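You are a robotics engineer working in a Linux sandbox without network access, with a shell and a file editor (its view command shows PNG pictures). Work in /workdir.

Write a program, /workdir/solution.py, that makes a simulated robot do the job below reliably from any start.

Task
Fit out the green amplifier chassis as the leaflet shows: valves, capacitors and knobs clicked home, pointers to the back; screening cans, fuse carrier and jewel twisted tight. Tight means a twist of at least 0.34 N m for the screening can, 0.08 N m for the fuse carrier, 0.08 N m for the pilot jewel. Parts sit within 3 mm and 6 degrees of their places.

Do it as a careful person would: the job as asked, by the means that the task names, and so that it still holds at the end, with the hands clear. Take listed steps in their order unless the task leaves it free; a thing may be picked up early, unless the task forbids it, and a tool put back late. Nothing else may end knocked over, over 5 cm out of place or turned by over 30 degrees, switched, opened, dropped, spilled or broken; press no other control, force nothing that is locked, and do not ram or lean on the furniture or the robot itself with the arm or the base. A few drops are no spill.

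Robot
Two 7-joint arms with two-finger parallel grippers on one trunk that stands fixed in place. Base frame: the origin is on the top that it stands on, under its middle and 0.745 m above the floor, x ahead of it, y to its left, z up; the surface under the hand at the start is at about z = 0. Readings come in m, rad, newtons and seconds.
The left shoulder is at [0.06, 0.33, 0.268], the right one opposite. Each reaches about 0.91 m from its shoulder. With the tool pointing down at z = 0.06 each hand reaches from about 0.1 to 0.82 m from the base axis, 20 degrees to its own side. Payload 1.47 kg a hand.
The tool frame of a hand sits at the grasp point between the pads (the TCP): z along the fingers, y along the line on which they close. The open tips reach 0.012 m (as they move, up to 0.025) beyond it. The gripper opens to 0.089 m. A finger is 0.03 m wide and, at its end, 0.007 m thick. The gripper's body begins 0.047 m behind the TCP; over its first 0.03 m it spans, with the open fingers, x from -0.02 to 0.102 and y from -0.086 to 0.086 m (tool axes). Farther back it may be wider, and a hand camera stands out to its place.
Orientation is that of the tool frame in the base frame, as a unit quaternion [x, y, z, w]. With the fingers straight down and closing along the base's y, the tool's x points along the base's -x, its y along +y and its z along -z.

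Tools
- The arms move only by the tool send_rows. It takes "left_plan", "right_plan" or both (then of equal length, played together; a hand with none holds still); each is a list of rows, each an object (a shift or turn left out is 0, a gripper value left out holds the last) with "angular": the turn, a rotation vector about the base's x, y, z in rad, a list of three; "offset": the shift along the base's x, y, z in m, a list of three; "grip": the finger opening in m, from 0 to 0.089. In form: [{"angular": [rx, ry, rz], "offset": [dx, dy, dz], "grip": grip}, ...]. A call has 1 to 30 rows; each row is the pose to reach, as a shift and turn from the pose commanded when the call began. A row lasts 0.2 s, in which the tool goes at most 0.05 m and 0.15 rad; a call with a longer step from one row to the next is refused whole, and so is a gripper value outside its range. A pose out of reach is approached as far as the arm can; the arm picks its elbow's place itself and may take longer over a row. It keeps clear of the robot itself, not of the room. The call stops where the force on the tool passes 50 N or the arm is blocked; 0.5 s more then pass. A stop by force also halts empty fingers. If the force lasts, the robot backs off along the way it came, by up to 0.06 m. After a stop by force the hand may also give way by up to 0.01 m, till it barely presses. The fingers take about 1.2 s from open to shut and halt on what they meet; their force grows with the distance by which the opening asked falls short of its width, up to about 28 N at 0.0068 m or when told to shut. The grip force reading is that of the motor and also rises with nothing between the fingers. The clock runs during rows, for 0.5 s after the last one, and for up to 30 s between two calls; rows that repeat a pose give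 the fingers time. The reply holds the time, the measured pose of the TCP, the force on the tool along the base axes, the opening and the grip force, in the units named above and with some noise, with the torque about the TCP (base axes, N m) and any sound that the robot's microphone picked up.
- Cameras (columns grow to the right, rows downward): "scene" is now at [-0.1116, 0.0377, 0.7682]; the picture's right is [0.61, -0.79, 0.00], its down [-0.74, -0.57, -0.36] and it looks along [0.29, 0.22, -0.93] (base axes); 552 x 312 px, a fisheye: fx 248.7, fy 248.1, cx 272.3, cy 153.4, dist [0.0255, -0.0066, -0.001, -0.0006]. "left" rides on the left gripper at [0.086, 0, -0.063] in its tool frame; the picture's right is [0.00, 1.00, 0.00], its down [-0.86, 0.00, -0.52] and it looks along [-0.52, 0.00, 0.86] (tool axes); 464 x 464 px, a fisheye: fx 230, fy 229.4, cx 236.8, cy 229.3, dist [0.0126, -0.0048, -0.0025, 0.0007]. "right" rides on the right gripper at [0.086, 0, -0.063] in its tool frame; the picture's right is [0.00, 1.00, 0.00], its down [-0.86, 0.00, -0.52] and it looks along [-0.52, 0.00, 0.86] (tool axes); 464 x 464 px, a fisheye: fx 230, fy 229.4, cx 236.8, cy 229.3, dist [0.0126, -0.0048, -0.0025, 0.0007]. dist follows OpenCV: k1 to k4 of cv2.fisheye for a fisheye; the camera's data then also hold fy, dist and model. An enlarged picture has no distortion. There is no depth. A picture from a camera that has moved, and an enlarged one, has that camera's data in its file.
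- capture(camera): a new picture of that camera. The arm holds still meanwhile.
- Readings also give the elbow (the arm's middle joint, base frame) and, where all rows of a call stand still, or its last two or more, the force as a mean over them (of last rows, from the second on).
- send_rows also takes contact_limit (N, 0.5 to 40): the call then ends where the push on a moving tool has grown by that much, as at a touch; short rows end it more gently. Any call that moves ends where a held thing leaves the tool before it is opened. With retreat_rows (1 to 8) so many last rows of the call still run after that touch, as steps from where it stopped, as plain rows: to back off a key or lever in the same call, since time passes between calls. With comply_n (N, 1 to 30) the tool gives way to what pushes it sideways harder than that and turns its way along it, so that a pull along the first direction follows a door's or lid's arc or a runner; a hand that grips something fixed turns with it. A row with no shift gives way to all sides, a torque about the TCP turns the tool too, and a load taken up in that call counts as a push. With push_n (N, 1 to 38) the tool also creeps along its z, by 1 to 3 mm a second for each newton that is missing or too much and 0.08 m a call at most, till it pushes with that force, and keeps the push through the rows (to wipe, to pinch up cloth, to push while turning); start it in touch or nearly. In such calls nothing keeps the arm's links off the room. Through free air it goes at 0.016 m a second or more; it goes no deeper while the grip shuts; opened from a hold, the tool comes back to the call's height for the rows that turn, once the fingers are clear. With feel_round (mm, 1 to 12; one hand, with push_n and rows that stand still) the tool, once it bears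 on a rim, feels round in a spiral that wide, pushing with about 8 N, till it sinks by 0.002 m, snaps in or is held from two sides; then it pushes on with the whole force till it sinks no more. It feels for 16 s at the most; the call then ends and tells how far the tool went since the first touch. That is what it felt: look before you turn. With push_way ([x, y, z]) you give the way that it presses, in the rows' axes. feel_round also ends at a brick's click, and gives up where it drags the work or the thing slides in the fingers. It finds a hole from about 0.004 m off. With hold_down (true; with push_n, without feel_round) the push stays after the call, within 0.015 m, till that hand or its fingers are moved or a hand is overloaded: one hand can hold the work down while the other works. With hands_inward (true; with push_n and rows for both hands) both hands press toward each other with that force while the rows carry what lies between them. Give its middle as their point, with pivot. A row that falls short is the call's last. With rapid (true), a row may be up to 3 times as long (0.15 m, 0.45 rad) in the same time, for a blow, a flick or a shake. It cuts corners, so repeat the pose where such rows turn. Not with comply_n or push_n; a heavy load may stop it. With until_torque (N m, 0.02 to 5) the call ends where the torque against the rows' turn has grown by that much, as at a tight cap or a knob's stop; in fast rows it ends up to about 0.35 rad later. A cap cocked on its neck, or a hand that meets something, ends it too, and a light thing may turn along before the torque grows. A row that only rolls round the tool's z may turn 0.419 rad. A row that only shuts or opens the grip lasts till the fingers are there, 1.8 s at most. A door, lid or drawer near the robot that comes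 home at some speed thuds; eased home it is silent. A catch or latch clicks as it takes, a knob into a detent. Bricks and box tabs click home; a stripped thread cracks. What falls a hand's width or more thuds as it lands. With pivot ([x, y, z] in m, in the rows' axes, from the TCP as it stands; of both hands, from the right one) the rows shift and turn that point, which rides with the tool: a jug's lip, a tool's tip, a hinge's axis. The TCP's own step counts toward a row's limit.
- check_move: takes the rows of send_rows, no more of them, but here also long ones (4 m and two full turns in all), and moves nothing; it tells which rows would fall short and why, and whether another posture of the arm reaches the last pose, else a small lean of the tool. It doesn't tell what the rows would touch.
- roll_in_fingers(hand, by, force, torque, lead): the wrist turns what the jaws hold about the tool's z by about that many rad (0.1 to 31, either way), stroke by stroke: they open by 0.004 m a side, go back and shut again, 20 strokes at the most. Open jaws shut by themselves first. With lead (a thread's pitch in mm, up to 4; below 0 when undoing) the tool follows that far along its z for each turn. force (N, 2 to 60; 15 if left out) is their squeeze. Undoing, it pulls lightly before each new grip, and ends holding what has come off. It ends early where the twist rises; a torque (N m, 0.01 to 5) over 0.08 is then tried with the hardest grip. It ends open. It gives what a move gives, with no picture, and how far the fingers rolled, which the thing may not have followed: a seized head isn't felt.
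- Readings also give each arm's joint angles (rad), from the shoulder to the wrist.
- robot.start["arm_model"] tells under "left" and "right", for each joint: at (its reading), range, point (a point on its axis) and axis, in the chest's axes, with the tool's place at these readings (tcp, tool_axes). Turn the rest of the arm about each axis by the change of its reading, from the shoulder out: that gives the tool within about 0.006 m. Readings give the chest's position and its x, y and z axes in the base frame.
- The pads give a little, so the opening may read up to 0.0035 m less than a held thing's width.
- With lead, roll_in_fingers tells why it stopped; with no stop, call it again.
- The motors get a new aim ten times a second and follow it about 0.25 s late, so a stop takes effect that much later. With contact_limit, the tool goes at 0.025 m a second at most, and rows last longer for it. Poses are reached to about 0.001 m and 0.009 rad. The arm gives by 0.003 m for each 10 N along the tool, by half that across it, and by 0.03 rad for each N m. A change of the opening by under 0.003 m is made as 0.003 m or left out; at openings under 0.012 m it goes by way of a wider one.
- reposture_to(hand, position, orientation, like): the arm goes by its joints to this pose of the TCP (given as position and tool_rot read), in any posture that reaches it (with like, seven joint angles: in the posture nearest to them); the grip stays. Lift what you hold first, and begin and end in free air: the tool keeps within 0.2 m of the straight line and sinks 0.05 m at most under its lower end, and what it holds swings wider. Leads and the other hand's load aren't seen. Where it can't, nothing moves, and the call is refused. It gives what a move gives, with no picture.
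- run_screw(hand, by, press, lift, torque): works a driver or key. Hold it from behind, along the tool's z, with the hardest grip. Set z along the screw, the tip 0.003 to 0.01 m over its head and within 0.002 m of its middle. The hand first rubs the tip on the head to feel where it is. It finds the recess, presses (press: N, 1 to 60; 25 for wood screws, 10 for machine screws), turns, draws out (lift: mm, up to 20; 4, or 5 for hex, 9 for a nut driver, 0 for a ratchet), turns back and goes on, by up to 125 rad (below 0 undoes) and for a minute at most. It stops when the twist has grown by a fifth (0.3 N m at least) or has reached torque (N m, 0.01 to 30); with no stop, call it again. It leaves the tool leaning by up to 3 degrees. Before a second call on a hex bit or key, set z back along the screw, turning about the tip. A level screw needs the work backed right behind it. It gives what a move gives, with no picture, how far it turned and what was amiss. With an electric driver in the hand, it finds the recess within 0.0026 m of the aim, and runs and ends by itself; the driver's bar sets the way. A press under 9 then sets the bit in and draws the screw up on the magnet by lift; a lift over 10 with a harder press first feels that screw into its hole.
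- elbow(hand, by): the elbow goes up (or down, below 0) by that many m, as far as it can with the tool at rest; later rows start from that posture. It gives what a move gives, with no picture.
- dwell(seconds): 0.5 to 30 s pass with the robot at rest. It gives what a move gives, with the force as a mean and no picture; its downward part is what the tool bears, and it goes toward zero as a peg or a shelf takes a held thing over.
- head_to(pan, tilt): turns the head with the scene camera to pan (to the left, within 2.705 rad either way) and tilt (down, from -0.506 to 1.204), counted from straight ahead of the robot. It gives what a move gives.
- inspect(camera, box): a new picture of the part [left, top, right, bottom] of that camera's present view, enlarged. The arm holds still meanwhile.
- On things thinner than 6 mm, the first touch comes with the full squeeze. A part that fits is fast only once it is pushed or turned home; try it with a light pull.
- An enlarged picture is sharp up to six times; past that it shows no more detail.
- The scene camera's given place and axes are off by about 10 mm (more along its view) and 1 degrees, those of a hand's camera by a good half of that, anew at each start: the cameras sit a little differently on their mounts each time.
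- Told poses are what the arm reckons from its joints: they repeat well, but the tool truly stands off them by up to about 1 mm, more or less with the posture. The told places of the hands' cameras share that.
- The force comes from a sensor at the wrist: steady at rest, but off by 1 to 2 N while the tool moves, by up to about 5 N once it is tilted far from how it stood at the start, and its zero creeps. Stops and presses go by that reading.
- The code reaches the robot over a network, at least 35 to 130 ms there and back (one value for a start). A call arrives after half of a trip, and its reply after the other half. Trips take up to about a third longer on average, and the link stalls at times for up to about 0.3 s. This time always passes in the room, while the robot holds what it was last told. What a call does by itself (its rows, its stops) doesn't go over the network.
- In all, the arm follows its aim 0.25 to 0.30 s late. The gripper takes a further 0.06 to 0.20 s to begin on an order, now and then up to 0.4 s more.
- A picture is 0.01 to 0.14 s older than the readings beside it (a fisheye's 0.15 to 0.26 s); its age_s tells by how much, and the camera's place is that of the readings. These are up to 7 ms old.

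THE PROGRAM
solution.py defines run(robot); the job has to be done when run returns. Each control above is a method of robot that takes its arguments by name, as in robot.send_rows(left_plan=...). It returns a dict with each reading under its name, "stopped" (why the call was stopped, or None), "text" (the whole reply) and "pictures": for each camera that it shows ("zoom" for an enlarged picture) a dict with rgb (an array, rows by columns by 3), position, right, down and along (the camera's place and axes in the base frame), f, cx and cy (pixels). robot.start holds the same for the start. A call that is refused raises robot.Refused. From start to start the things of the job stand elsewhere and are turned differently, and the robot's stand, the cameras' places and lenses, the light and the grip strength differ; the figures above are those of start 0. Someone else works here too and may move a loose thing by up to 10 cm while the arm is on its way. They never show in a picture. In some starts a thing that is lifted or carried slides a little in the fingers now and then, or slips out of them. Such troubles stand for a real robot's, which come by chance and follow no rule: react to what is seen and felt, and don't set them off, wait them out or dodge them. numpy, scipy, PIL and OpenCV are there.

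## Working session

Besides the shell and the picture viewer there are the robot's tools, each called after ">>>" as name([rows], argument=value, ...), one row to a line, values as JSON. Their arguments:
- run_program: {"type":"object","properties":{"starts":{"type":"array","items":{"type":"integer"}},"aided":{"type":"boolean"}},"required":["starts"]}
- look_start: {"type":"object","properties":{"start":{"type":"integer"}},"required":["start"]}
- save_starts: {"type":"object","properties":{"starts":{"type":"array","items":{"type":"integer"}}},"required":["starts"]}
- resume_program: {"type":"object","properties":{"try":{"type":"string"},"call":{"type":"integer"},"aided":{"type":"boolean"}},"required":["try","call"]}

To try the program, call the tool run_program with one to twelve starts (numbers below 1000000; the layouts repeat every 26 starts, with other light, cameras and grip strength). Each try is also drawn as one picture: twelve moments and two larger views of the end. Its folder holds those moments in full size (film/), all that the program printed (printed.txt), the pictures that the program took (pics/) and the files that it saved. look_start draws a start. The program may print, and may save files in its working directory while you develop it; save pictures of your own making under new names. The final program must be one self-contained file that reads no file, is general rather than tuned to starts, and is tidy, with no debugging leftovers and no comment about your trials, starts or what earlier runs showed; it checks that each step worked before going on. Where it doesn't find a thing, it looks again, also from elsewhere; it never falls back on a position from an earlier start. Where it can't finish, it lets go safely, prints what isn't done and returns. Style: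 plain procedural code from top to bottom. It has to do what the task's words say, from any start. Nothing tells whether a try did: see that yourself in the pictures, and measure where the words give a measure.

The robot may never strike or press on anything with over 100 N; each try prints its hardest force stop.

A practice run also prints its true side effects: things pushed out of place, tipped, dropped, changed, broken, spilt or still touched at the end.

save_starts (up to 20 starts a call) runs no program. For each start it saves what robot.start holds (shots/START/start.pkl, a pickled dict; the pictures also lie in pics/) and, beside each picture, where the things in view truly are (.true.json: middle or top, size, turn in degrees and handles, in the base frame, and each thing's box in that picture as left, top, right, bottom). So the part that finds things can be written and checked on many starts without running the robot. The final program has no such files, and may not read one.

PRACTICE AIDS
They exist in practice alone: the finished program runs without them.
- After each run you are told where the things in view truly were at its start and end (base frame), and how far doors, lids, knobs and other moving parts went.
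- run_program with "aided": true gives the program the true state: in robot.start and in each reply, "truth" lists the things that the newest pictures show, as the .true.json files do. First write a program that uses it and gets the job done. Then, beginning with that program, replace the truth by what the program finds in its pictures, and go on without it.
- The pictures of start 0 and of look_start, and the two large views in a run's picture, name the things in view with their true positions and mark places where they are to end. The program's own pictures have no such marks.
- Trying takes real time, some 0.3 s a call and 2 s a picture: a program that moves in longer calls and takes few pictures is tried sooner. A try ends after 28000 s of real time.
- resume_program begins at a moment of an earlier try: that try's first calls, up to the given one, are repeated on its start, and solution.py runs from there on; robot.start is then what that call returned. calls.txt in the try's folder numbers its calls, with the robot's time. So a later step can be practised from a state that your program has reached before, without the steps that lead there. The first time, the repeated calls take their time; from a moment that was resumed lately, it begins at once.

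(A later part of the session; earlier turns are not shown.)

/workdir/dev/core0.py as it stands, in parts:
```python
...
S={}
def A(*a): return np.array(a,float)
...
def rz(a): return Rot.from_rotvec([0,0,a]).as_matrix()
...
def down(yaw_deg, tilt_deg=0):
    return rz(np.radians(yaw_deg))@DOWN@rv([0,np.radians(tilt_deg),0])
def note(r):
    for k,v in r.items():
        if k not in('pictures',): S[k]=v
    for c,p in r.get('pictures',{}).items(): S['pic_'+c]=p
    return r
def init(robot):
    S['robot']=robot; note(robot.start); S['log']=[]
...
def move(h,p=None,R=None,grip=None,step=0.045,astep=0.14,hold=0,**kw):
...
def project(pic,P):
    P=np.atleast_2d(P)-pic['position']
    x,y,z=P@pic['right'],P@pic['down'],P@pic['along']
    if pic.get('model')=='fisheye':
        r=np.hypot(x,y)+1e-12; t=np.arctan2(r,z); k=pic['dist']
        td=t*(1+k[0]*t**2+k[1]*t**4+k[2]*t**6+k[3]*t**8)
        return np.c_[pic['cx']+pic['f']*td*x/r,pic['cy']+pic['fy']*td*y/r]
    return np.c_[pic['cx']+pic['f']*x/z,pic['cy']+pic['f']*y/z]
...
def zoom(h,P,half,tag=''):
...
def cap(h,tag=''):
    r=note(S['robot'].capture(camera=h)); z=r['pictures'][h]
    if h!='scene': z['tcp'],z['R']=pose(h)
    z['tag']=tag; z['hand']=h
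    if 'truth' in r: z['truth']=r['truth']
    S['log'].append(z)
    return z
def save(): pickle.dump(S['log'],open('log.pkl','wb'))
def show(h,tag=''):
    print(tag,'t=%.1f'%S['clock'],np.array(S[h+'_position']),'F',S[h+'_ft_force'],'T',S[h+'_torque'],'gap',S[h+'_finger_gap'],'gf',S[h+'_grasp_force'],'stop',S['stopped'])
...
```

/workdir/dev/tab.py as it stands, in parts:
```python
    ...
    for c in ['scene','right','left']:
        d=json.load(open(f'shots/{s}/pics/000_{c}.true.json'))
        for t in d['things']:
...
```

View /workdir/dev/v.png

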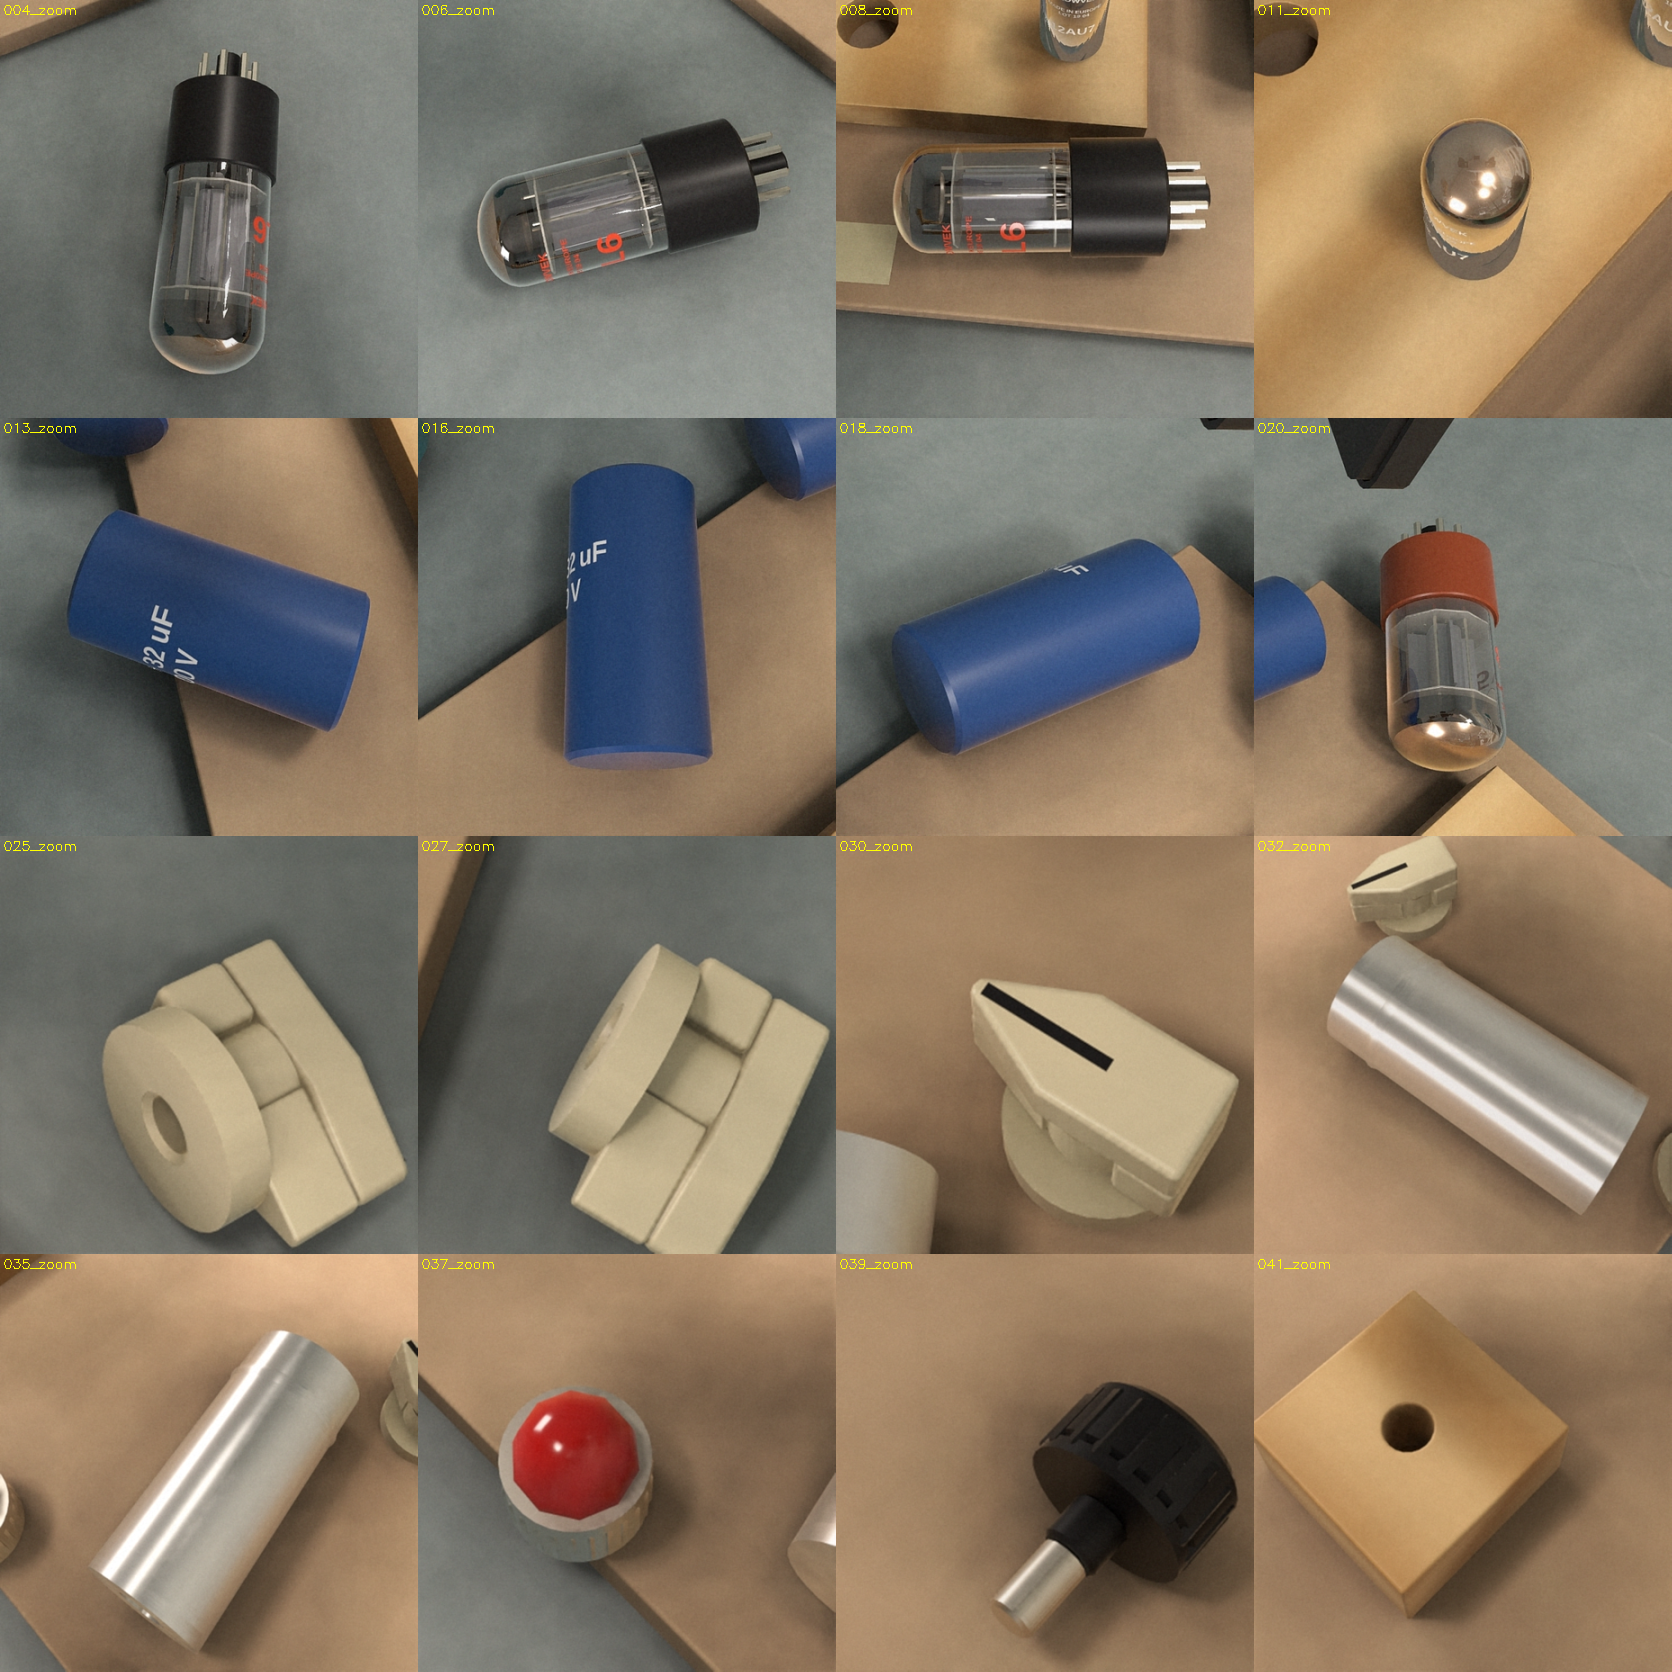

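```bash
cd /workdir; cat > dev/ortho.py <<'E'
import sys; sys.path.insert(0,'dev')
from core0 import *
import json
def ortho(pic,x0,x1,y0,y1,res,z):
    xs=np.arange(x1,x0,-res); ys=np.arange(y1,y0,-res)
    X,Y=np.meshgrid(xs,ys,indexing='ij')
    u=project(pic,np.c_[X.ravel(),Y.ravel(),np.full(X.size,z)]).astype(np.float32)
    return cv2.remap(pic['rgb'],u[:,0].reshape(X.shape),u[:,1].reshape(X.shape),cv2.INTER_CUBIC)
if __name__=='__main__':
    ims=[]
    for s in range(26):
        d=pickle.load(open(f'shots/{s}/start.pkl','rb'))
        al={}
        for c in ['scene','right','left']:
            for t in json.load(open(f'shots/{s}/pics/000_{c}.true.json'))['things']:
                if t['name'].startswith('small'): al[tuple(t['centre'])]=t['yaw']
        print(s,sorted(al.items())[0], d['left_position'],d['right_position'],d['head pan, tilt'])
        im=ortho(d['pictures']['scene'],-0.05,1.0,-0.25,0.75,0.0032,0.02)[:,:,::-1].copy()
        cv2.putText(im,str(s),(5,20),0,0.7,(0,255,255),2); ims.append(im)
    ims+= [ims[0]*0]*2
    cv2.imwrite('dev/v.png',np.vstack([np.hstack(ims[i*7:i*7+7]) for i in range(4)]))
E
python3 dev/ortho.py
```

```text
0 ((0.561, 0.46, 0.049), -135.0) [0.398, 0.3792, 0.3616] [0.4981, 0.0335, 0.2948] [0.661, 1.201]
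1 ((0.561, 0.46, 0.049), -135.0) [0.3623, 0.5289, 0.3719] [0.462, 0.0206, 0.3419] [-0.03, 0.925]
2 ((0.596, 0.496, 0.049), -135.0) [0.3512, 0.474, 0.3854] [0.3878, 0.0558, 0.3542] [0.215, 1.182]
3 ((0.561, 0.46, 0.049), -135.0) [0.4078, 0.379, 0.3195] [0.4624, -0.016, 0.3402] [0.002, 1.101]
4 ((0.561, 0.46, 0.049), -135.0) [0.3407, 0.3595, 0.3661] [0.462, 0.0295, 0.3426] [-0.024, 1.094]
5 ((0.561, 0.46, 0.049), -135.0) [0.3651, 0.4599, 0.3138] [0.4629, 0.0054, 0.3288] [0.122, 1.079]
6 ((0.561, 0.46, 0.049), -135.0) [0.3998, 0.5002, 0.2865] [0.3181, 0.0386, 0.383] [0.136, 0.869]
7 ((0.561, 0.46, 0.049), -135.0) [0.3671, 0.4048, 0.3051] [0.4219, -0.2377, 0.3051] [0.12, 0.897]
8 ((0.561, 0.46, 0.049), -135.0) [0.3637, 0.5278, 0.3561] [0.3175, 0.0413, 0.3826] [0.281, 0.787]
9 ((0.561, 0.46, 0.049), -135.0) [0.3929, 0.5019, 0.3591] [0.3909, 0.029, 0.3734] [0.209, 1.201]
10 ((0.561, 0.46, 0.049), -135.0) [0.428, 0.3931, 0.2839] [0.4625, -0.0094, 0.3746] [0.904, 1.133]
11 ((0.561, 0.46, 0.049), -135.0) [0.3961, 0.4228, 0.352] [0.3923, -0.0065, 0.3873] [0.501, 0.883]
12 ((0.561, 0.46, 0.049), -135.0) [0.3403, 0.4044, 0.3598] [0.3876, 0.0508, 0.3639] [-0.014, 0.784]
13 ((0.561, 0.46, 0.049), -135.0) [0.2166, 0.6988, 0.3536] [0.3905, 0.032, 0.3279] [0.822, 0.913]
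14 ((0.561, 0.46, 0.049), -135.0) [0.3476, 0.4527, 0.3456] [0.463, -0.009, 0.2973] [0.719, 0.834]
15 ((0.561, 0.46, 0.049), -135.0) [0.3888, 0.515, 0.3726] [0.4949, 0.0182, 0.3129] [-0.024, 0.74]
16 ((0.561, 0.46, 0.049), -135.0) [0.4061, 0.4958, 0.2973] [0.4618, 0.032, 0.3383] [0.661, 0.756]
17 ((0.561, 0.46, 0.049), -135.0) [0.3946, 0.4687, 0.2798] [0.3868, 0.0593, 0.2902] [0.208, 1.042]
18 ((0.561, 0.46, 0.049), -135.0) [0.3534, 0.4582, 0.349] [0.3905, 0.0283, 0.3814] [0.412, 1.086]
19 ((0.561, 0.46, 0.049), -135.0) [0.4025, 0.4196, 0.3043] [0.4627, -0.0075, 0.3245] [-0.152, 0.862]
20 ((0.561, 0.46, 0.049), -135.0) [0.3217, 0.3939, 0.3839] [0.3885, 0.05, 0.2848] [0.307, 0.733]
21 ((0.561, 0.46, 0.049), -135.0) [0.3203, 0.4272, 0.3824] [0.4628, 0.0192, 0.2799] [0.138, 0.689]
22 ((0.561, 0.46, 0.049), -135.0) [0.4604, 0.4603, 0.3377] [0.4627, -0.0112, 0.3501] [0.346, 0.66]
23 ((0.561, 0.46, 0.049), -135.0) [0.4502, 0.4204, 0.3361] [0.4625, -0.0122, 0.3123] [0.026, 1.152]
24 ((0.561, 0.46, 0.049), -135.0) [0.4478, 0.4668, 0.3041] [0.3899, 0.0338, 0.3539] [0.759, 1.201]
25 ((0.561, 0.46, 0.049), -135.0) [0.4096, 0.4926, 0.3184] [0.4626, -0.0085, 0.3156] [0.319, 0.686]
```

View /workdir/dev/v.png

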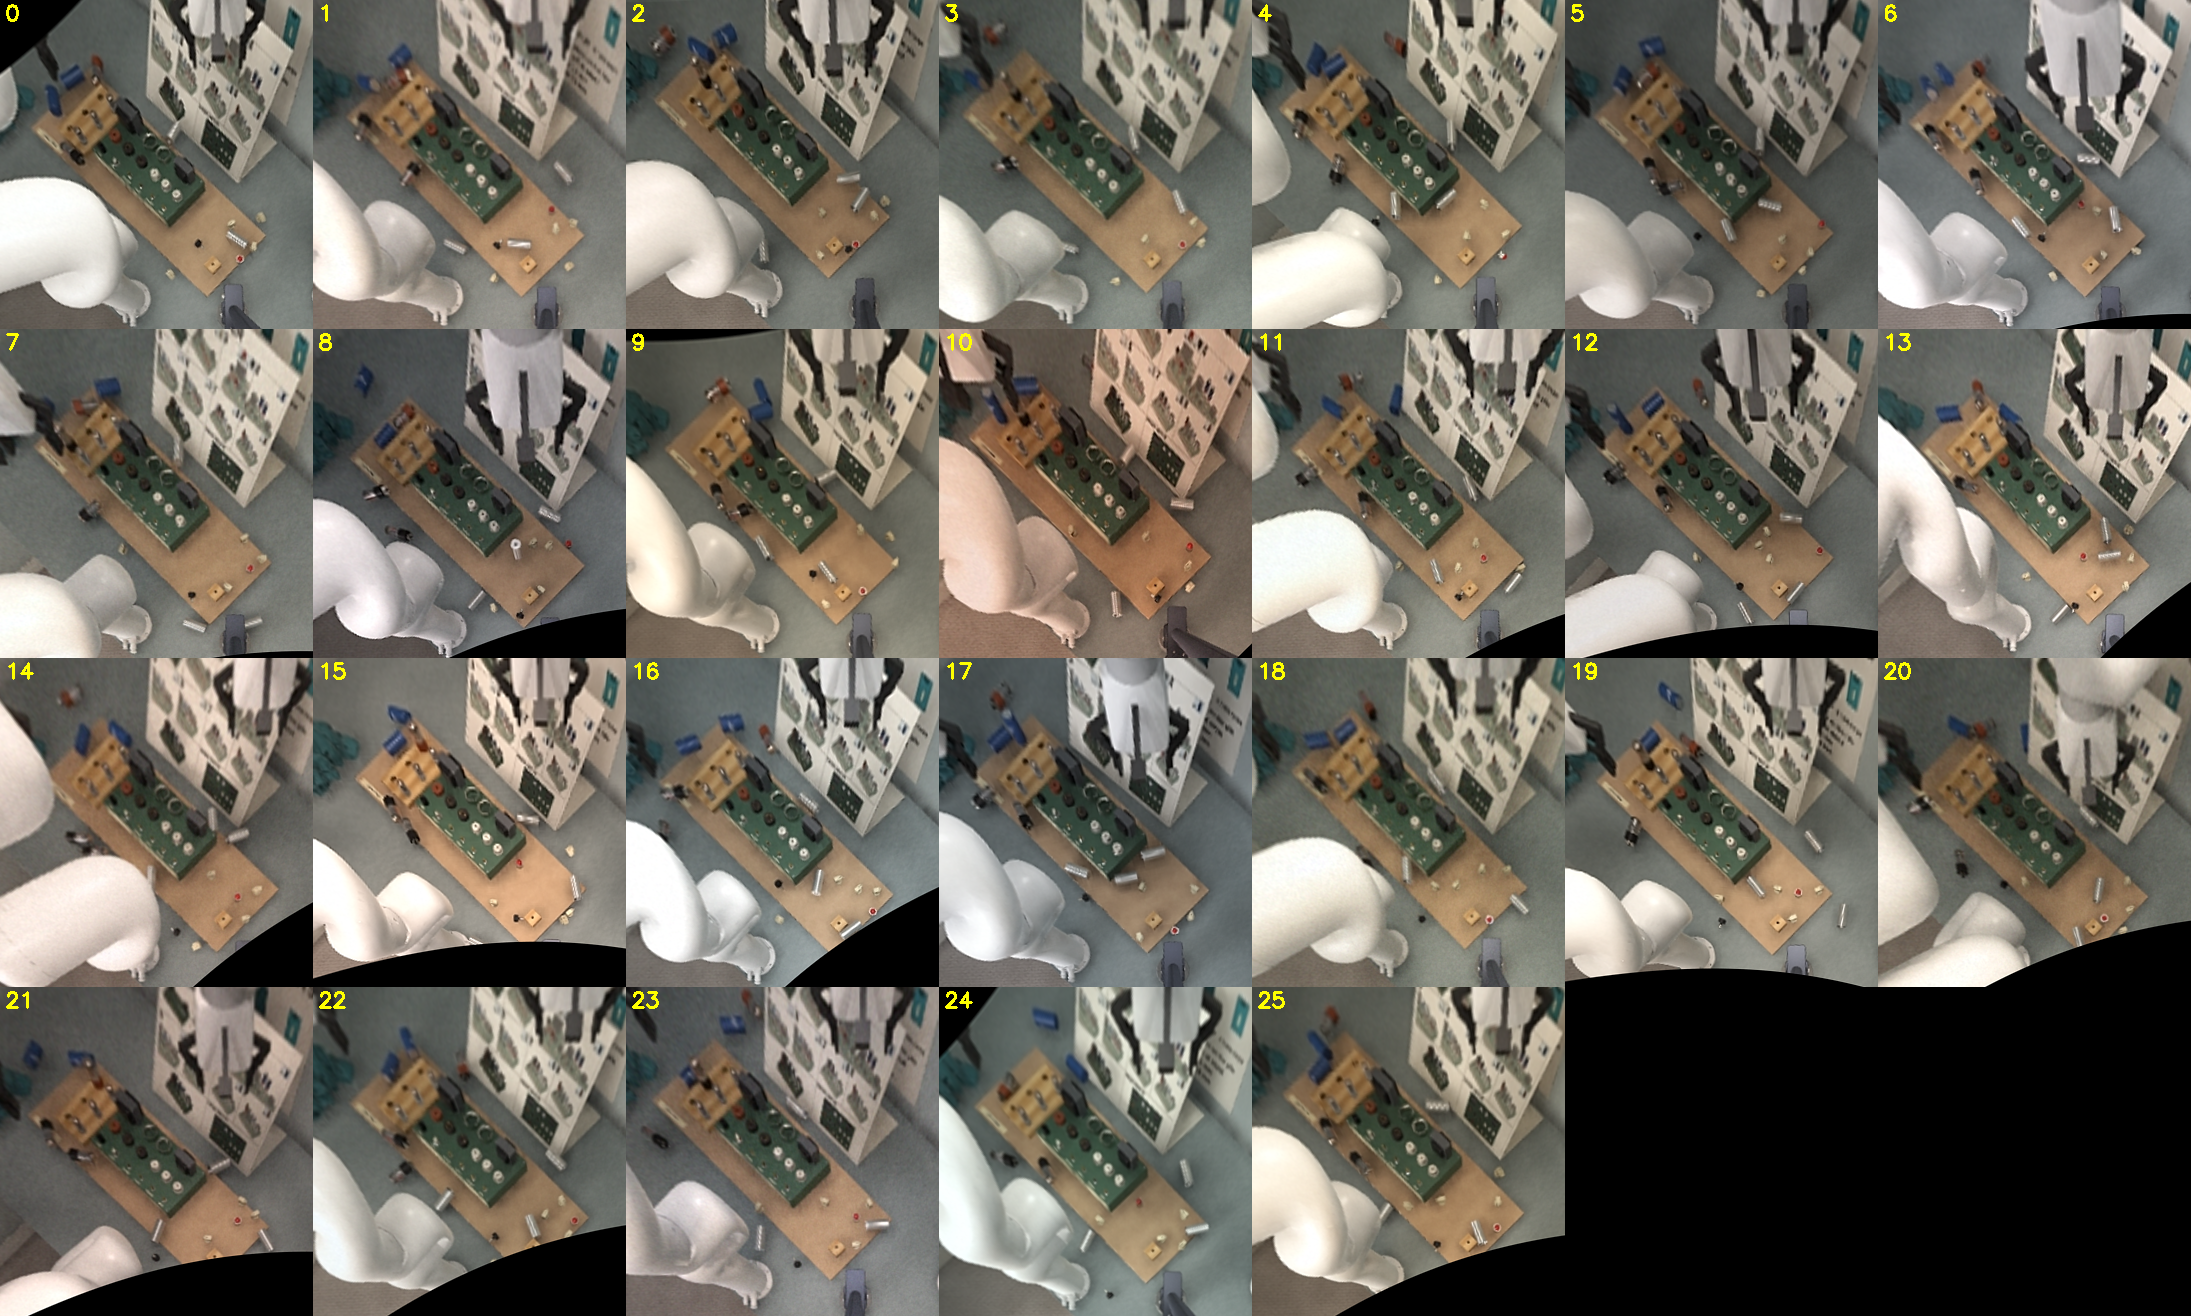

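```bash
cd /workdir; cat > dev/kin.py <<'E'
import numpy as np
from scipy.spatial.transform import Rotation as Rot
def rot_axis(k,a):
    K=np.array([[0,-k[2],k[1]],[k[2],0,-k[0]],[-k[1],k[0],0]])
    return np.eye(3)+np.sin(a)*K+(1-np.cos(a))*K@K
def fk(m,q,chest):
    R=np.eye(3); t=np.zeros(3); pts=[]; axs=[]
    for i in range(7):
        k=np.array(m['axis'][i]); k=k/np.linalg.norm(k); c=np.array(m['point'][i])
        pts.append(R@c+t+chest); axs.append(R@k)
        Q=rot_axis(k,q[i]-m['at'][i]); t=t+R@(c-Q@c); R=R@Q
    return R@np.array(m['tcp'])+t+chest, R@np.array(m['tool_axes']).T, np.array(pts), np.array(axs)
if __name__=='__main__':
    import pickle
    np.set_printoptions(precision=4, suppress=True)
    for s in (0,5):
        d=pickle.load(open(f'shots/{s}/start.pkl','rb'))
        for h in ('left','right'):
            p,R,pts,axs=fk(d['arm_model'][h],np.zeros(7),np.array(d['chest position']))
            print(h,p,R.round(3).tolist()); print(np.c_[pts,axs])
E
python3 dev/kin.py | head -18
cat > dev/e3.py <<'E'
def run(robot):
    init(robot); t0=time.time(); print('wall start',t0)
    move('right',A(0.3,-0.3,0.3))
    C=A(0.45,0.24,0.05)
    for yaw,tilt,dist in [(-45,0,0.22),(-135,0,0.22),(-215,0,0.22),(-135,-20,0.22),(-45,20,0.22),(-45,0,0.3)]:
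        R=down(yaw,tilt)
        move('left',C-R@A(0.02,0,dist-0.07),R); show('left'); print(S['left_joint angles'])
        cap('left')
        for k in (-0.1,0,0.1):
            zoom('left',C+k*A(.7071,.7071,0),0.075)
    print('wall end',time.time(), time.time()-t0)
    save()
E
cat dev/core0.py dev/e3.py > solution.py
```

```text
left [-0.0407  0.3301  1.1501] [[-1.0, 0.0, 0.0], [-0.0, -1.0, 0.0], [0.0, 0.0, 1.0]]
[[ 0.0601  0.3301  0.2678  0.      0.     -1.    ]
 [ 0.0601  0.3301  0.2678 -0.0001  1.      0.    ]
 [ 0.0602  0.3302  0.5608 -0.0001 -0.     -1.    ]
 [ 0.1127  0.3301  0.5609 -0.0001  1.     -0.    ]
 [ 0.0353  0.3301  0.9033 -0.      0.     -1.    ]
 [ 0.0353  0.3301  0.9033 -0.0002  1.     -0.    ]
 [-0.0407  0.3301  1.0003 -0.     -0.     -1.    ]]
right [-0.0409 -0.3299  1.1501] [[-1.0, 0.0, 0.0], [-0.0, -1.0, 0.0], [0.0, 0.0, 1.0]]
[[ 0.0601 -0.3299  0.2678  0.      0.      1.    ]
 [ 0.0601 -0.3299  0.2678 -0.0001  1.      0.    ]
 [ 0.0601 -0.3299  0.5608  0.     -0.      1.    ]
 [ 0.1126 -0.3299  0.5608 -0.0001  1.     -0.    ]
 [ 0.0351 -0.3299  0.9033  0.      0.      1.    ]
 [ 0.0351 -0.3299  0.9033 -0.0001  1.     -0.    ]
 [-0.0409 -0.3299  1.0003  0.      0.      1.    ]]
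left [-0.041   0.33    1.1504] [[-1.0, -0.0, -0.0], [0.0, -1.0, 0.0], [-0.0, 0.0, 1.0]]
[[ 0.0599  0.3301  0.2681  0.      0.     -1.    ]
```

>>> run_program(starts=[0,2,5], aided=true)

```text
start 0: the program ran to its end; ended at 21 s after 31 calls; force stops 0; side effects: none; picture: runs/007_start0/film.png
truly, at the start (base frame, m): brown-footed valve middle [0.793, 0.419, 0.027], turned 89.0 degrees; black-footed valve middle [0.525, 0.5, 0.028], turned -37.0 degrees; black-footed valve middle [0.367, 0.5, 0.016], turned 17.0 degrees; small glass valve middle [0.66, 0.361, 0.049], turned -135.0 degrees; screening can middle [0.593, 0.18, 0.021], turned 55.0 degrees; small glass valve middle [0.61, 0.411, 0.049], turned -135.0 degrees; screening can middle [0.24, -0.022, 0.027], turned -35.0 degrees; small glass valve middle [0.561, 0.46, 0.049], turned -135.0 degrees; screening can middle [0.072, 0.001, 0.015], turned 24.0 degrees; tall can capacitor middle [0.77, 0.497, 0.029], turned -149.0 degrees; tall can capacitor middle [0.695, 0.557, 0.029], turned -77.0 degrees; pointer knob middle [0.318, -0.102, 0.009], turned -57.0 degrees; pointer knob middle [0.29, -0.001, 0.023], turned 27.0 degrees; pointer knob middle [0.215, -0.072, 0.023], turned 72.0 degrees; pointer knob middle [0.138, 0.198, 0.009], turned 18.0 degrees; fuse carrier middle [0.225, 0.099, 0.024], turned -41.0 degrees
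truly, at the end (base frame, m): brown-footed valve middle [0.793, 0.419, 0.027], turned 89.0 degrees; black-footed valve middle [0.525, 0.5, 0.028], turned -37.0 degrees; black-footed valve middle [0.367, 0.5, 0.016], turned 17.0 degrees; small glass valve middle [0.66, 0.361, 0.049], turned -135.0 degrees; screening can middle [0.593, 0.18, 0.021], turned 55.0 degrees; small glass valve middle [0.61, 0.411, 0.049], turned -135.0 degrees; screening can middle [0.24, -0.022, 0.027], turned -35.0 degrees; small glass valve middle [0.561, 0.46, 0.049], turned -135.0 degrees; screening can middle [0.072, 0.001, 0.015], turned 24.0 degrees; tall can capacitor middle [0.77, 0.497, 0.029], turned -149.0 degrees; tall can capacitor middle [0.695, 0.557, 0.029], turned -77.0 degrees; pointer knob middle [0.318, -0.102, 0.009], turned -57.0 degrees; pointer knob middle [0.29, -0.001, 0.023], turned 27.0 degrees; pointer knob middle [0.215, -0.072, 0.023], turned 72.0 degrees; pointer knob middle [0.138, 0.198, 0.009], turned 18.0 degrees; fuse carrier middle [0.225, 0.099, 0.024], turned -41.0 degrees
wall start 1798263242.0569103
 t=5.8 [0.4646 0.2263 0.1998] F [-0.2, -0.1, -0.2] T [0.0, -0.04, 0.0] gap 0.0888 gf 0.0 stop None
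[-0.719, -0.236, 0.922, 2.274, 0.225, 1.025, 2.428]
 t=9.0 [0.4355 0.226  0.1997] F [-0.2, -0.1, 0.0] T [0.01, -0.02, 0.0] gap 0.0888 gf 0.1 stop None
[-0.401, -0.298, 0.634, 2.374, 0.204, 1.014, 0.885]
 t=12.6 [0.4338 0.2513 0.2002] F [-0.1, 0.1, -0.4] T [-0.03, 0.0, 0.0] gap 0.0888 gf 0.0 stop None
[-0.232, -0.286, 0.419, 2.393, 0.127, 1.014, -0.503]
 t=15.7 [0.4724 0.2628 0.1982] F [-1.0, 0.3, 0.0] T [-0.04, -0.14, 0.03] gap 0.0888 gf 0.0 stop None
[-0.356, 0.044, 0.387, 2.068, 0.248, 1.281, 0.719]
 t=19.1 [0.5003 0.1903 0.1837] F [0.1, -0.4, 0.4] T [0.03, -0.01, -0.04] gap 0.0888 gf 0.0 stop None
[-0.065, 0.307, 0.497, 1.792, -0.264, 1.422, 2.878]
 t=20.6 [0.4633 0.2259 0.2802] F [-0.7, 0.2, -0.3] T [-0.02, -0.09, -0.01] gap 0.0888 gf 0.1 stop None
[-0.197, -0.229, 0.408, 2.11, 0.094, 1.241, 2.525]
wall end 1798263298.7898664 56.732956409454346

start 2: the program ran to its end; ended at 22 s after 31 calls; force stops 0; side effects: none; picture: runs/007_start2/film.png
truly, at the start (base frame, m): brown-footed valve middle [0.843, 0.646, 0.016], turned -138.0 degrees; black-footed valve middle [0.694, 0.494, 0.06], turned -135.0 degrees; black-footed valve middle [0.412, 0.575, 0.016], turned 159.0 degrees; small glass valve middle [0.695, 0.397, 0.049], turned -135.0 degrees; screening can middle [0.407, 0.052, 0.026], turned -169.0 degrees; small glass valve middle [0.646, 0.446, 0.049], turned -135.0 degrees; screening can middle [0.339, 0.015, 0.027], turned -123.0 degrees; small glass valve middle [0.596, 0.496, 0.049], turned -135.0 degrees; screening can middle [0.181, 0.325, 0.015], turned 94.0 degrees; tall can capacitor middle [0.841, 0.443, 0.026], turned -37.0 degrees; tall can capacitor middle [0.795, 0.513, 0.029], turned 148.0 degrees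; pointer knob middle [0.345, -0.067, 0.009], turned -38.0 degrees; pointer knob middle [0.29, -0.032, 0.023], turned 128.0 degrees; pointer knob middle [0.303, 0.136, 0.023], turned -49.0 degrees; pointer knob middle [0.169, 0.142, 0.023], turned -46.0 degrees; fuse carrier middle [0.192, 0.056, 0.023], turned -52.0 degrees
truly, at the end (base frame, m): brown-footed valve middle [0.843, 0.646, 0.016], turned -138.0 degrees; black-footed valve middle [0.694, 0.494, 0.06], turned -135.0 degrees; black-footed valve middle [0.412, 0.575, 0.016], turned 159.0 degrees; small glass valve middle [0.695, 0.397, 0.049], turned -135.0 degrees; screening can middle [0.407, 0.052, 0.026], turned -169.0 degrees; small glass valve middle [0.646, 0.446, 0.049], turned -135.0 degrees; screening can middle [0.339, 0.015, 0.027], turned -123.0 degrees; small glass valve middle [0.596, 0.496, 0.049], turned -135.0 degrees; screening can middle [0.181, 0.325, 0.015], turned 94.0 degrees; tall can capacitor middle [0.841, 0.443, 0.026], turned -37.0 degrees; tall can capacitor middle [0.795, 0.513, 0.029], turned 148.0 degrees; pointer knob middle [0.345, -0.067, 0.009], turned -38.0 degrees; pointer knob middle [0.29, -0.032, 0.023], turned 128.0 degrees; pointer knob middle [0.303, 0.136, 0.023], turned -49.0 degrees; pointer knob middle [0.169, 0.142, 0.023], turned -46.0 degrees; fuse carrier middle [0.192, 0.056, 0.023], turned -52.0 degrees
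wall start 1798263238.5922213
 t=6.2 [0.4637 0.227  0.1998] F [-0.1, 0.1, 0.2] T [-0.02, -0.02, 0.0] gap 0.0889 gf 0.0 stop None
[-0.691, -0.234, 0.895, 2.278, 0.218, 1.021, 2.429]
 t=10.3 [0.4359 0.2244 0.2004] F [0.0, 0.1, 0.0] T [-0.01, 0.0, 0.0] gap 0.0889 gf 0.1 stop None
[-0.431, -0.3, 0.665, 2.367, 0.213, 1.021, 0.885]
 t=13.1 [0.4334 0.2519 0.1998] F [0.0, -0.1, 0.1] T [0.01, 0.0, 0.0] gap 0.0889 gf 0.0 stop None
[-0.223, -0.283, 0.405, 2.395, 0.134, 1.016, -0.518]
 t=16.1 [0.4735 0.2632 0.1973] F [-0.6, -0.4, 0.1] T [0.08, -0.1, 0.01] gap 0.0889 gf 0.1 stop None
[-0.346, 0.054, 0.379, 2.059, 0.243, 1.286, 0.73]
 t=19.7 [0.4997 0.1909 0.1843] F [-0.5, 0.4, 0.1] T [-0.05, -0.08, -0.02] gap 0.0889 gf 0.0 stop None
[-0.056, 0.302, 0.485, 1.794, -0.258, 1.424, 2.869]
 t=21.3 [0.4636 0.2254 0.2801] F [0.1, 0.1, -0.1] T [0.0, 0.02, 0.01] gap 0.0889 gf 0.0 stop None
[-0.187, -0.22, 0.401, 2.103, 0.089, 1.246, 2.539]
wall end 1798263293.1013174 54.5090970993042

start 5: the program ran to its end; ended at 23 s after 31 calls; force stops 0; side effects: none; picture: runs/007_start5/film.png
truly, at the start (base frame, m): brown-footed valve middle [0.739, 0.463, 0.028], turned 44.0 degrees; black-footed valve middle [0.393, 0.393, 0.028], turned 14.0 degrees; black-footed valve middle [0.442, 0.453, 0.027], turned 107.0 degrees; small glass valve middle [0.66, 0.361, 0.049], turned -135.0 degrees; screening can middle [0.545, 0.117, 0.014], turned 87.0 degrees; small glass valve middle [0.61, 0.411, 0.049], turned -135.0 degrees; screening can middle [0.339, 0.082, 0.027], turned -16.0 degrees; small glass valve middle [0.561, 0.46, 0.049], turned -135.0 degrees; screening can middle [0.256, 0.212, 0.027], turned -68.0 degrees; tall can capacitor middle [0.84,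 0.456, 0.018], turned -71.0 degrees; tall can capacitor middle [0.719, 0.542, 0.029], turned 69.0 degrees; pointer knob middle [0.236, 0.045, 0.023], turned -143.0 degrees; pointer knob middle [0.196, -0.043, 0.023], turned -81.0 degrees; pointer knob middle [0.142, -0.019, 0.011], turned -130.0 degrees; pointer knob middle [0.066, 0.116, 0.009], turned 100.0 degrees; fuse carrier middle [0.242, 0.311, 0.012], turned -134.0 degrees
truly, at the end (base frame, m): brown-footed valve middle [0.739, 0.463, 0.028], turned 44.0 degrees; black-footed valve middle [0.393, 0.393, 0.028], turned 14.0 degrees; black-footed valve middle [0.442, 0.453, 0.027], turned 107.0 degrees; small glass valve middle [0.66, 0.361, 0.049], turned -135.0 degrees; screening can middle [0.545, 0.117, 0.014], turned 87.0 degrees; small glass valve middle [0.61, 0.411, 0.049], turned -135.0 degrees; screening can middle [0.339, 0.082, 0.027], turned -16.0 degrees; small glass valve middle [0.561, 0.46, 0.049], turned -135.0 degrees; screening can middle [0.256, 0.212, 0.027], turned -68.0 degrees; tall can capacitor middle [0.84, 0.456, 0.018], turned -71.0 degrees; tall can capacitor middle [0.719, 0.542, 0.029], turned 69.0 degrees; pointer knob middle [0.236, 0.045, 0.023], turned -143.0 degrees; pointer knob middle [0.196, -0.043, 0.023], turned -81.0 degrees; pointer knob middle [0.142, -0.019, 0.011], turned -130.0 degrees; pointer knob middle [0.066, 0.116, 0.009], turned 100.0 degrees; fuse carrier middle [0.242, 0.311, 0.012], turned -134.0 degrees
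wall start 1798263237.5501082
 t=5.8 [0.4636 0.2267 0.1998] F [0.2, -0.1, 0.0] T [0.01, 0.02, 0.0] gap 0.0888 gf 0.0 stop None
[-0.555, -0.206, 0.77, 2.283, 0.171, 1.011, 2.47]
 t=9.9 [0.4367 0.2254 0.2007] F [-0.1, 0.1, -0.1] T [-0.01, -0.01, 0.01] gap 0.0888 gf 0.1 stop None
[-0.298, -0.274, 0.538, 2.368, 0.164, 1.012, 0.923]
 t=12.9 [0.4334 0.2512 0.1995] F [-0.2, -0.1, 0.0] T [0.0, -0.02, -0.01] gap 0.0888 gf 0.0 stop None
[-0.161, -0.281, 0.351, 2.4, 0.106, 1.005, -0.49]
 t=16.1 [0.4735 0.2631 0.1977] F [0.0, 0.2, -0.2] T [-0.03, 0.0, 0.02] gap 0.0888 gf 0.2 stop None
[-0.283, 0.047, 0.316, 2.063, 0.244, 1.283, 0.721]
 t=20.4 [0.4987 0.1913 0.1839] F [0.0, 0.0, -0.1] T [-0.01, 0.01, -0.01] gap 0.0888 gf 0.0 stop None
[0.038, 0.279, 0.379, 1.812, -0.232, 1.405, 2.852]
 t=22.7 [0.4649 0.2248 0.2803] F [0.1, 0.2, 0.0] T [-0.04, 0.01, -0.01] gap 0.0888 gf 0.1 stop None
[-0.073, -0.211, 0.298, 2.103, 0.066, 1.239, 2.553]
wall end 1798263294.7357237 57.18561625480652
```

```bash
cd /workdir; grep wall runs/*/printed.txt
```

```text
runs/007_start0/printed.txt:wall start 1798263242.0569103
runs/007_start0/printed.txt:wall end 1798263298.7898664 56.732956409454346
runs/007_start2/printed.txt:wall start 1798263238.5922213
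runs/007_start2/printed.txt:wall end 1798263293.1013174 54.5090970993042
runs/007_start5/printed.txt:wall start 1798263237.5501082
runs/007_start5/printed.txt:wall end 1798263294.7357237 57.18561625480652
```

```bash
cd /workdir; cat > dev/m1.py <<'E'
import sys; sys.path.insert(0,'dev')
from core0 import *
L=pickle.load(open('runs/007_start0/log.pkl','rb'))
Rc=rz(np.radians(-135)); O=A(0.45,0.24,0)
def orth(pic,z,res=0.0002,x=(-0.24,0.14),y=(-0.11,0.11)):
    xs=np.arange(x[0],x[1],res); ys=np.arange(y[1],y[0],-res)
    X,Y=np.meshgrid(xs,ys)
    P=np.c_[X.ravel(),Y.ravel(),np.full(X.size,z)]@Rc.T+O
    u=project(pic,P).astype(np.float32)
    return cv2.remap(pic['rgb'],u[:,0].reshape(X.shape),u[:,1].reshape(X.shape),cv2.INTER_CUBIC)
ims=[orth(p,0.042) for p in L[-3:]]
im=np.max(ims,0)
for k in (2,0,1): 
    m=ims[k].sum(2)>0; im[m]=ims[k][m]
im=im[:,:,::-1].copy()
for x in np.arange(-0.24,0.14,0.02): 
    c=int((x+0.24)/0.0002); cv2.line(im,(c,0),(c,12),(0,255,255)); cv2.putText(im,'%d'%round(x*1000),(c+2,25),0,0.45,(0,255,255))
for y in np.arange(-0.1,0.11,0.02): 
    r=int((0.11-y)/0.0002); cv2.line(im,(0,r),(12,r),(0,255,255)); cv2.putText(im,'%d'%round(y*1000),(14,r+4),0,0.45,(0,255,255))
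cv2.imwrite('dev/v.png',im)
print([ (p['box'],p['f'],p['cx'],p['cy']) for p in L[-3:]])
E
python3 dev/m1.py
```

```text
[([107, 104, 216, 213], 746.1, 531.6, 515.6), ([179, 99, 294, 213], 799.8, 232.9, 520.7), ([257, 104, 366, 213], 748.1, -66.1, 515.9)]
```

View /workdir/dev/v.png

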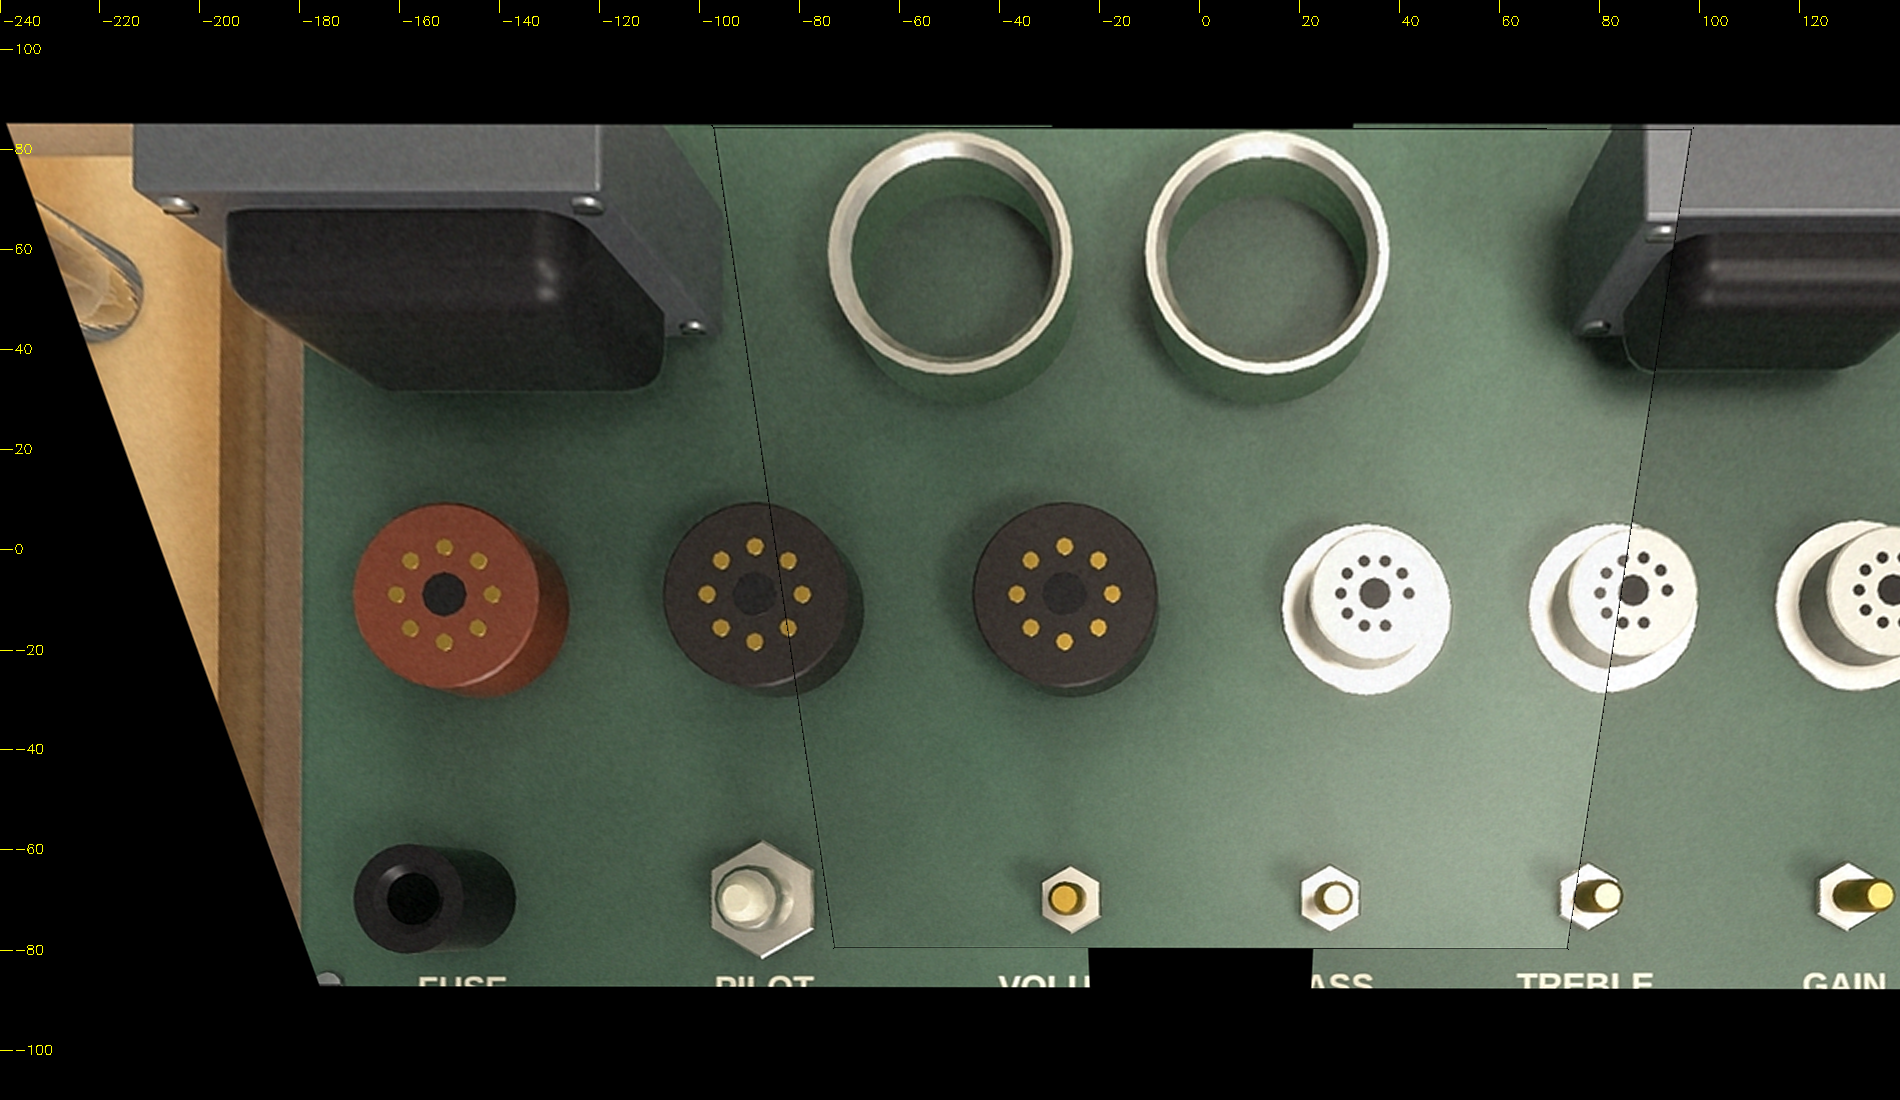

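```bash
cd /workdir; cat > dev/m2.py <<'E'
import sys; sys.path.insert(0,'dev')
from core0 import *
L=pickle.load(open('runs/007_start0/log.pkl','rb'))
for p in L[-8:]:
    Rm=np.c_[p['right'],p['down'],p['along']]
    print(p['position'],p['along'],p['age_s'], p['R'].T@(p['position']-p['tcp']), p['R'].T@p['along'],p['R'].T@p['right'])
E
python3 dev/m2.py; cat runs/007_start0/calls.txt | tail -12; cat runs/007_start0/pics/031_zoom.json
```

```text
[0.4577 0.2334 0.2717] [ 0.1317 -0.1345 -0.9821] 0.223 [ 0.0872  0.0002 -0.0618] [-0.5149 -0.      0.8572] [-0.0004  1.     -0.0003]
[0.4578 0.2334 0.2717] [ 0.1316 -0.1347 -0.9821] 0.216 [ 0.0871  0.0003 -0.0618] [-0.5149 -0.0002  0.8572] [-0.001   1.     -0.0003]
[0.4578 0.2334 0.2717] [ 0.1315 -0.1349 -0.982 ] 0.233 [ 0.0871  0.0003 -0.0618] [-0.515  -0.0005  0.8571] [-0.0014  1.0001 -0.0004]
[0.4578 0.2334 0.2717] [ 0.1315 -0.135  -0.982 ] 0.203 [ 0.0871  0.0003 -0.0618] [-0.515  -0.0005  0.8571] [-0.0017  1.     -0.0005]
[0.4014 0.2885 0.3434] [ 0.366  -0.3648 -0.8561] 0.221 [ 0.0879  0.0003 -0.0634] [-0.5152  0.0018  0.8571] [ 0.0013  1.     -0.0013]
[0.4015 0.2885 0.3433] [ 0.3653 -0.3646 -0.8565] 0.215 [ 0.0878  0.0003 -0.0633] [-0.5145  0.0014  0.8575] [ 0.0015  1.     -0.0008]
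[0.4015 0.2886 0.343 ] [ 0.3645 -0.3645 -0.8569] 0.218 [ 0.0879  0.0004 -0.063 ] [-0.5139  0.0009  0.8579] [ 0.0016  1.     -0.0001]
[0.4016 0.2885 0.343 ] [ 0.3644 -0.3645 -0.8569] 0.201 [ 0.0878  0.0004 -0.063 ] [-0.5138  0.0009  0.8579] [ 0.0016  1.     -0.0001]
20 15.8 s inspect
21 15.9 s inspect
22 19.1 s send_rows
23 19.1 s capture
24 19.2 s inspect
25 19.2 s inspect
26 19.3 s inspect
27 20.6 s send_rows
28 20.8 s capture
29 20.8 s inspect
30 20.9 s inspect
31 20.9 s inspectcat: runs/007_start0/pics/031_zoom.json: No such file or directory
```

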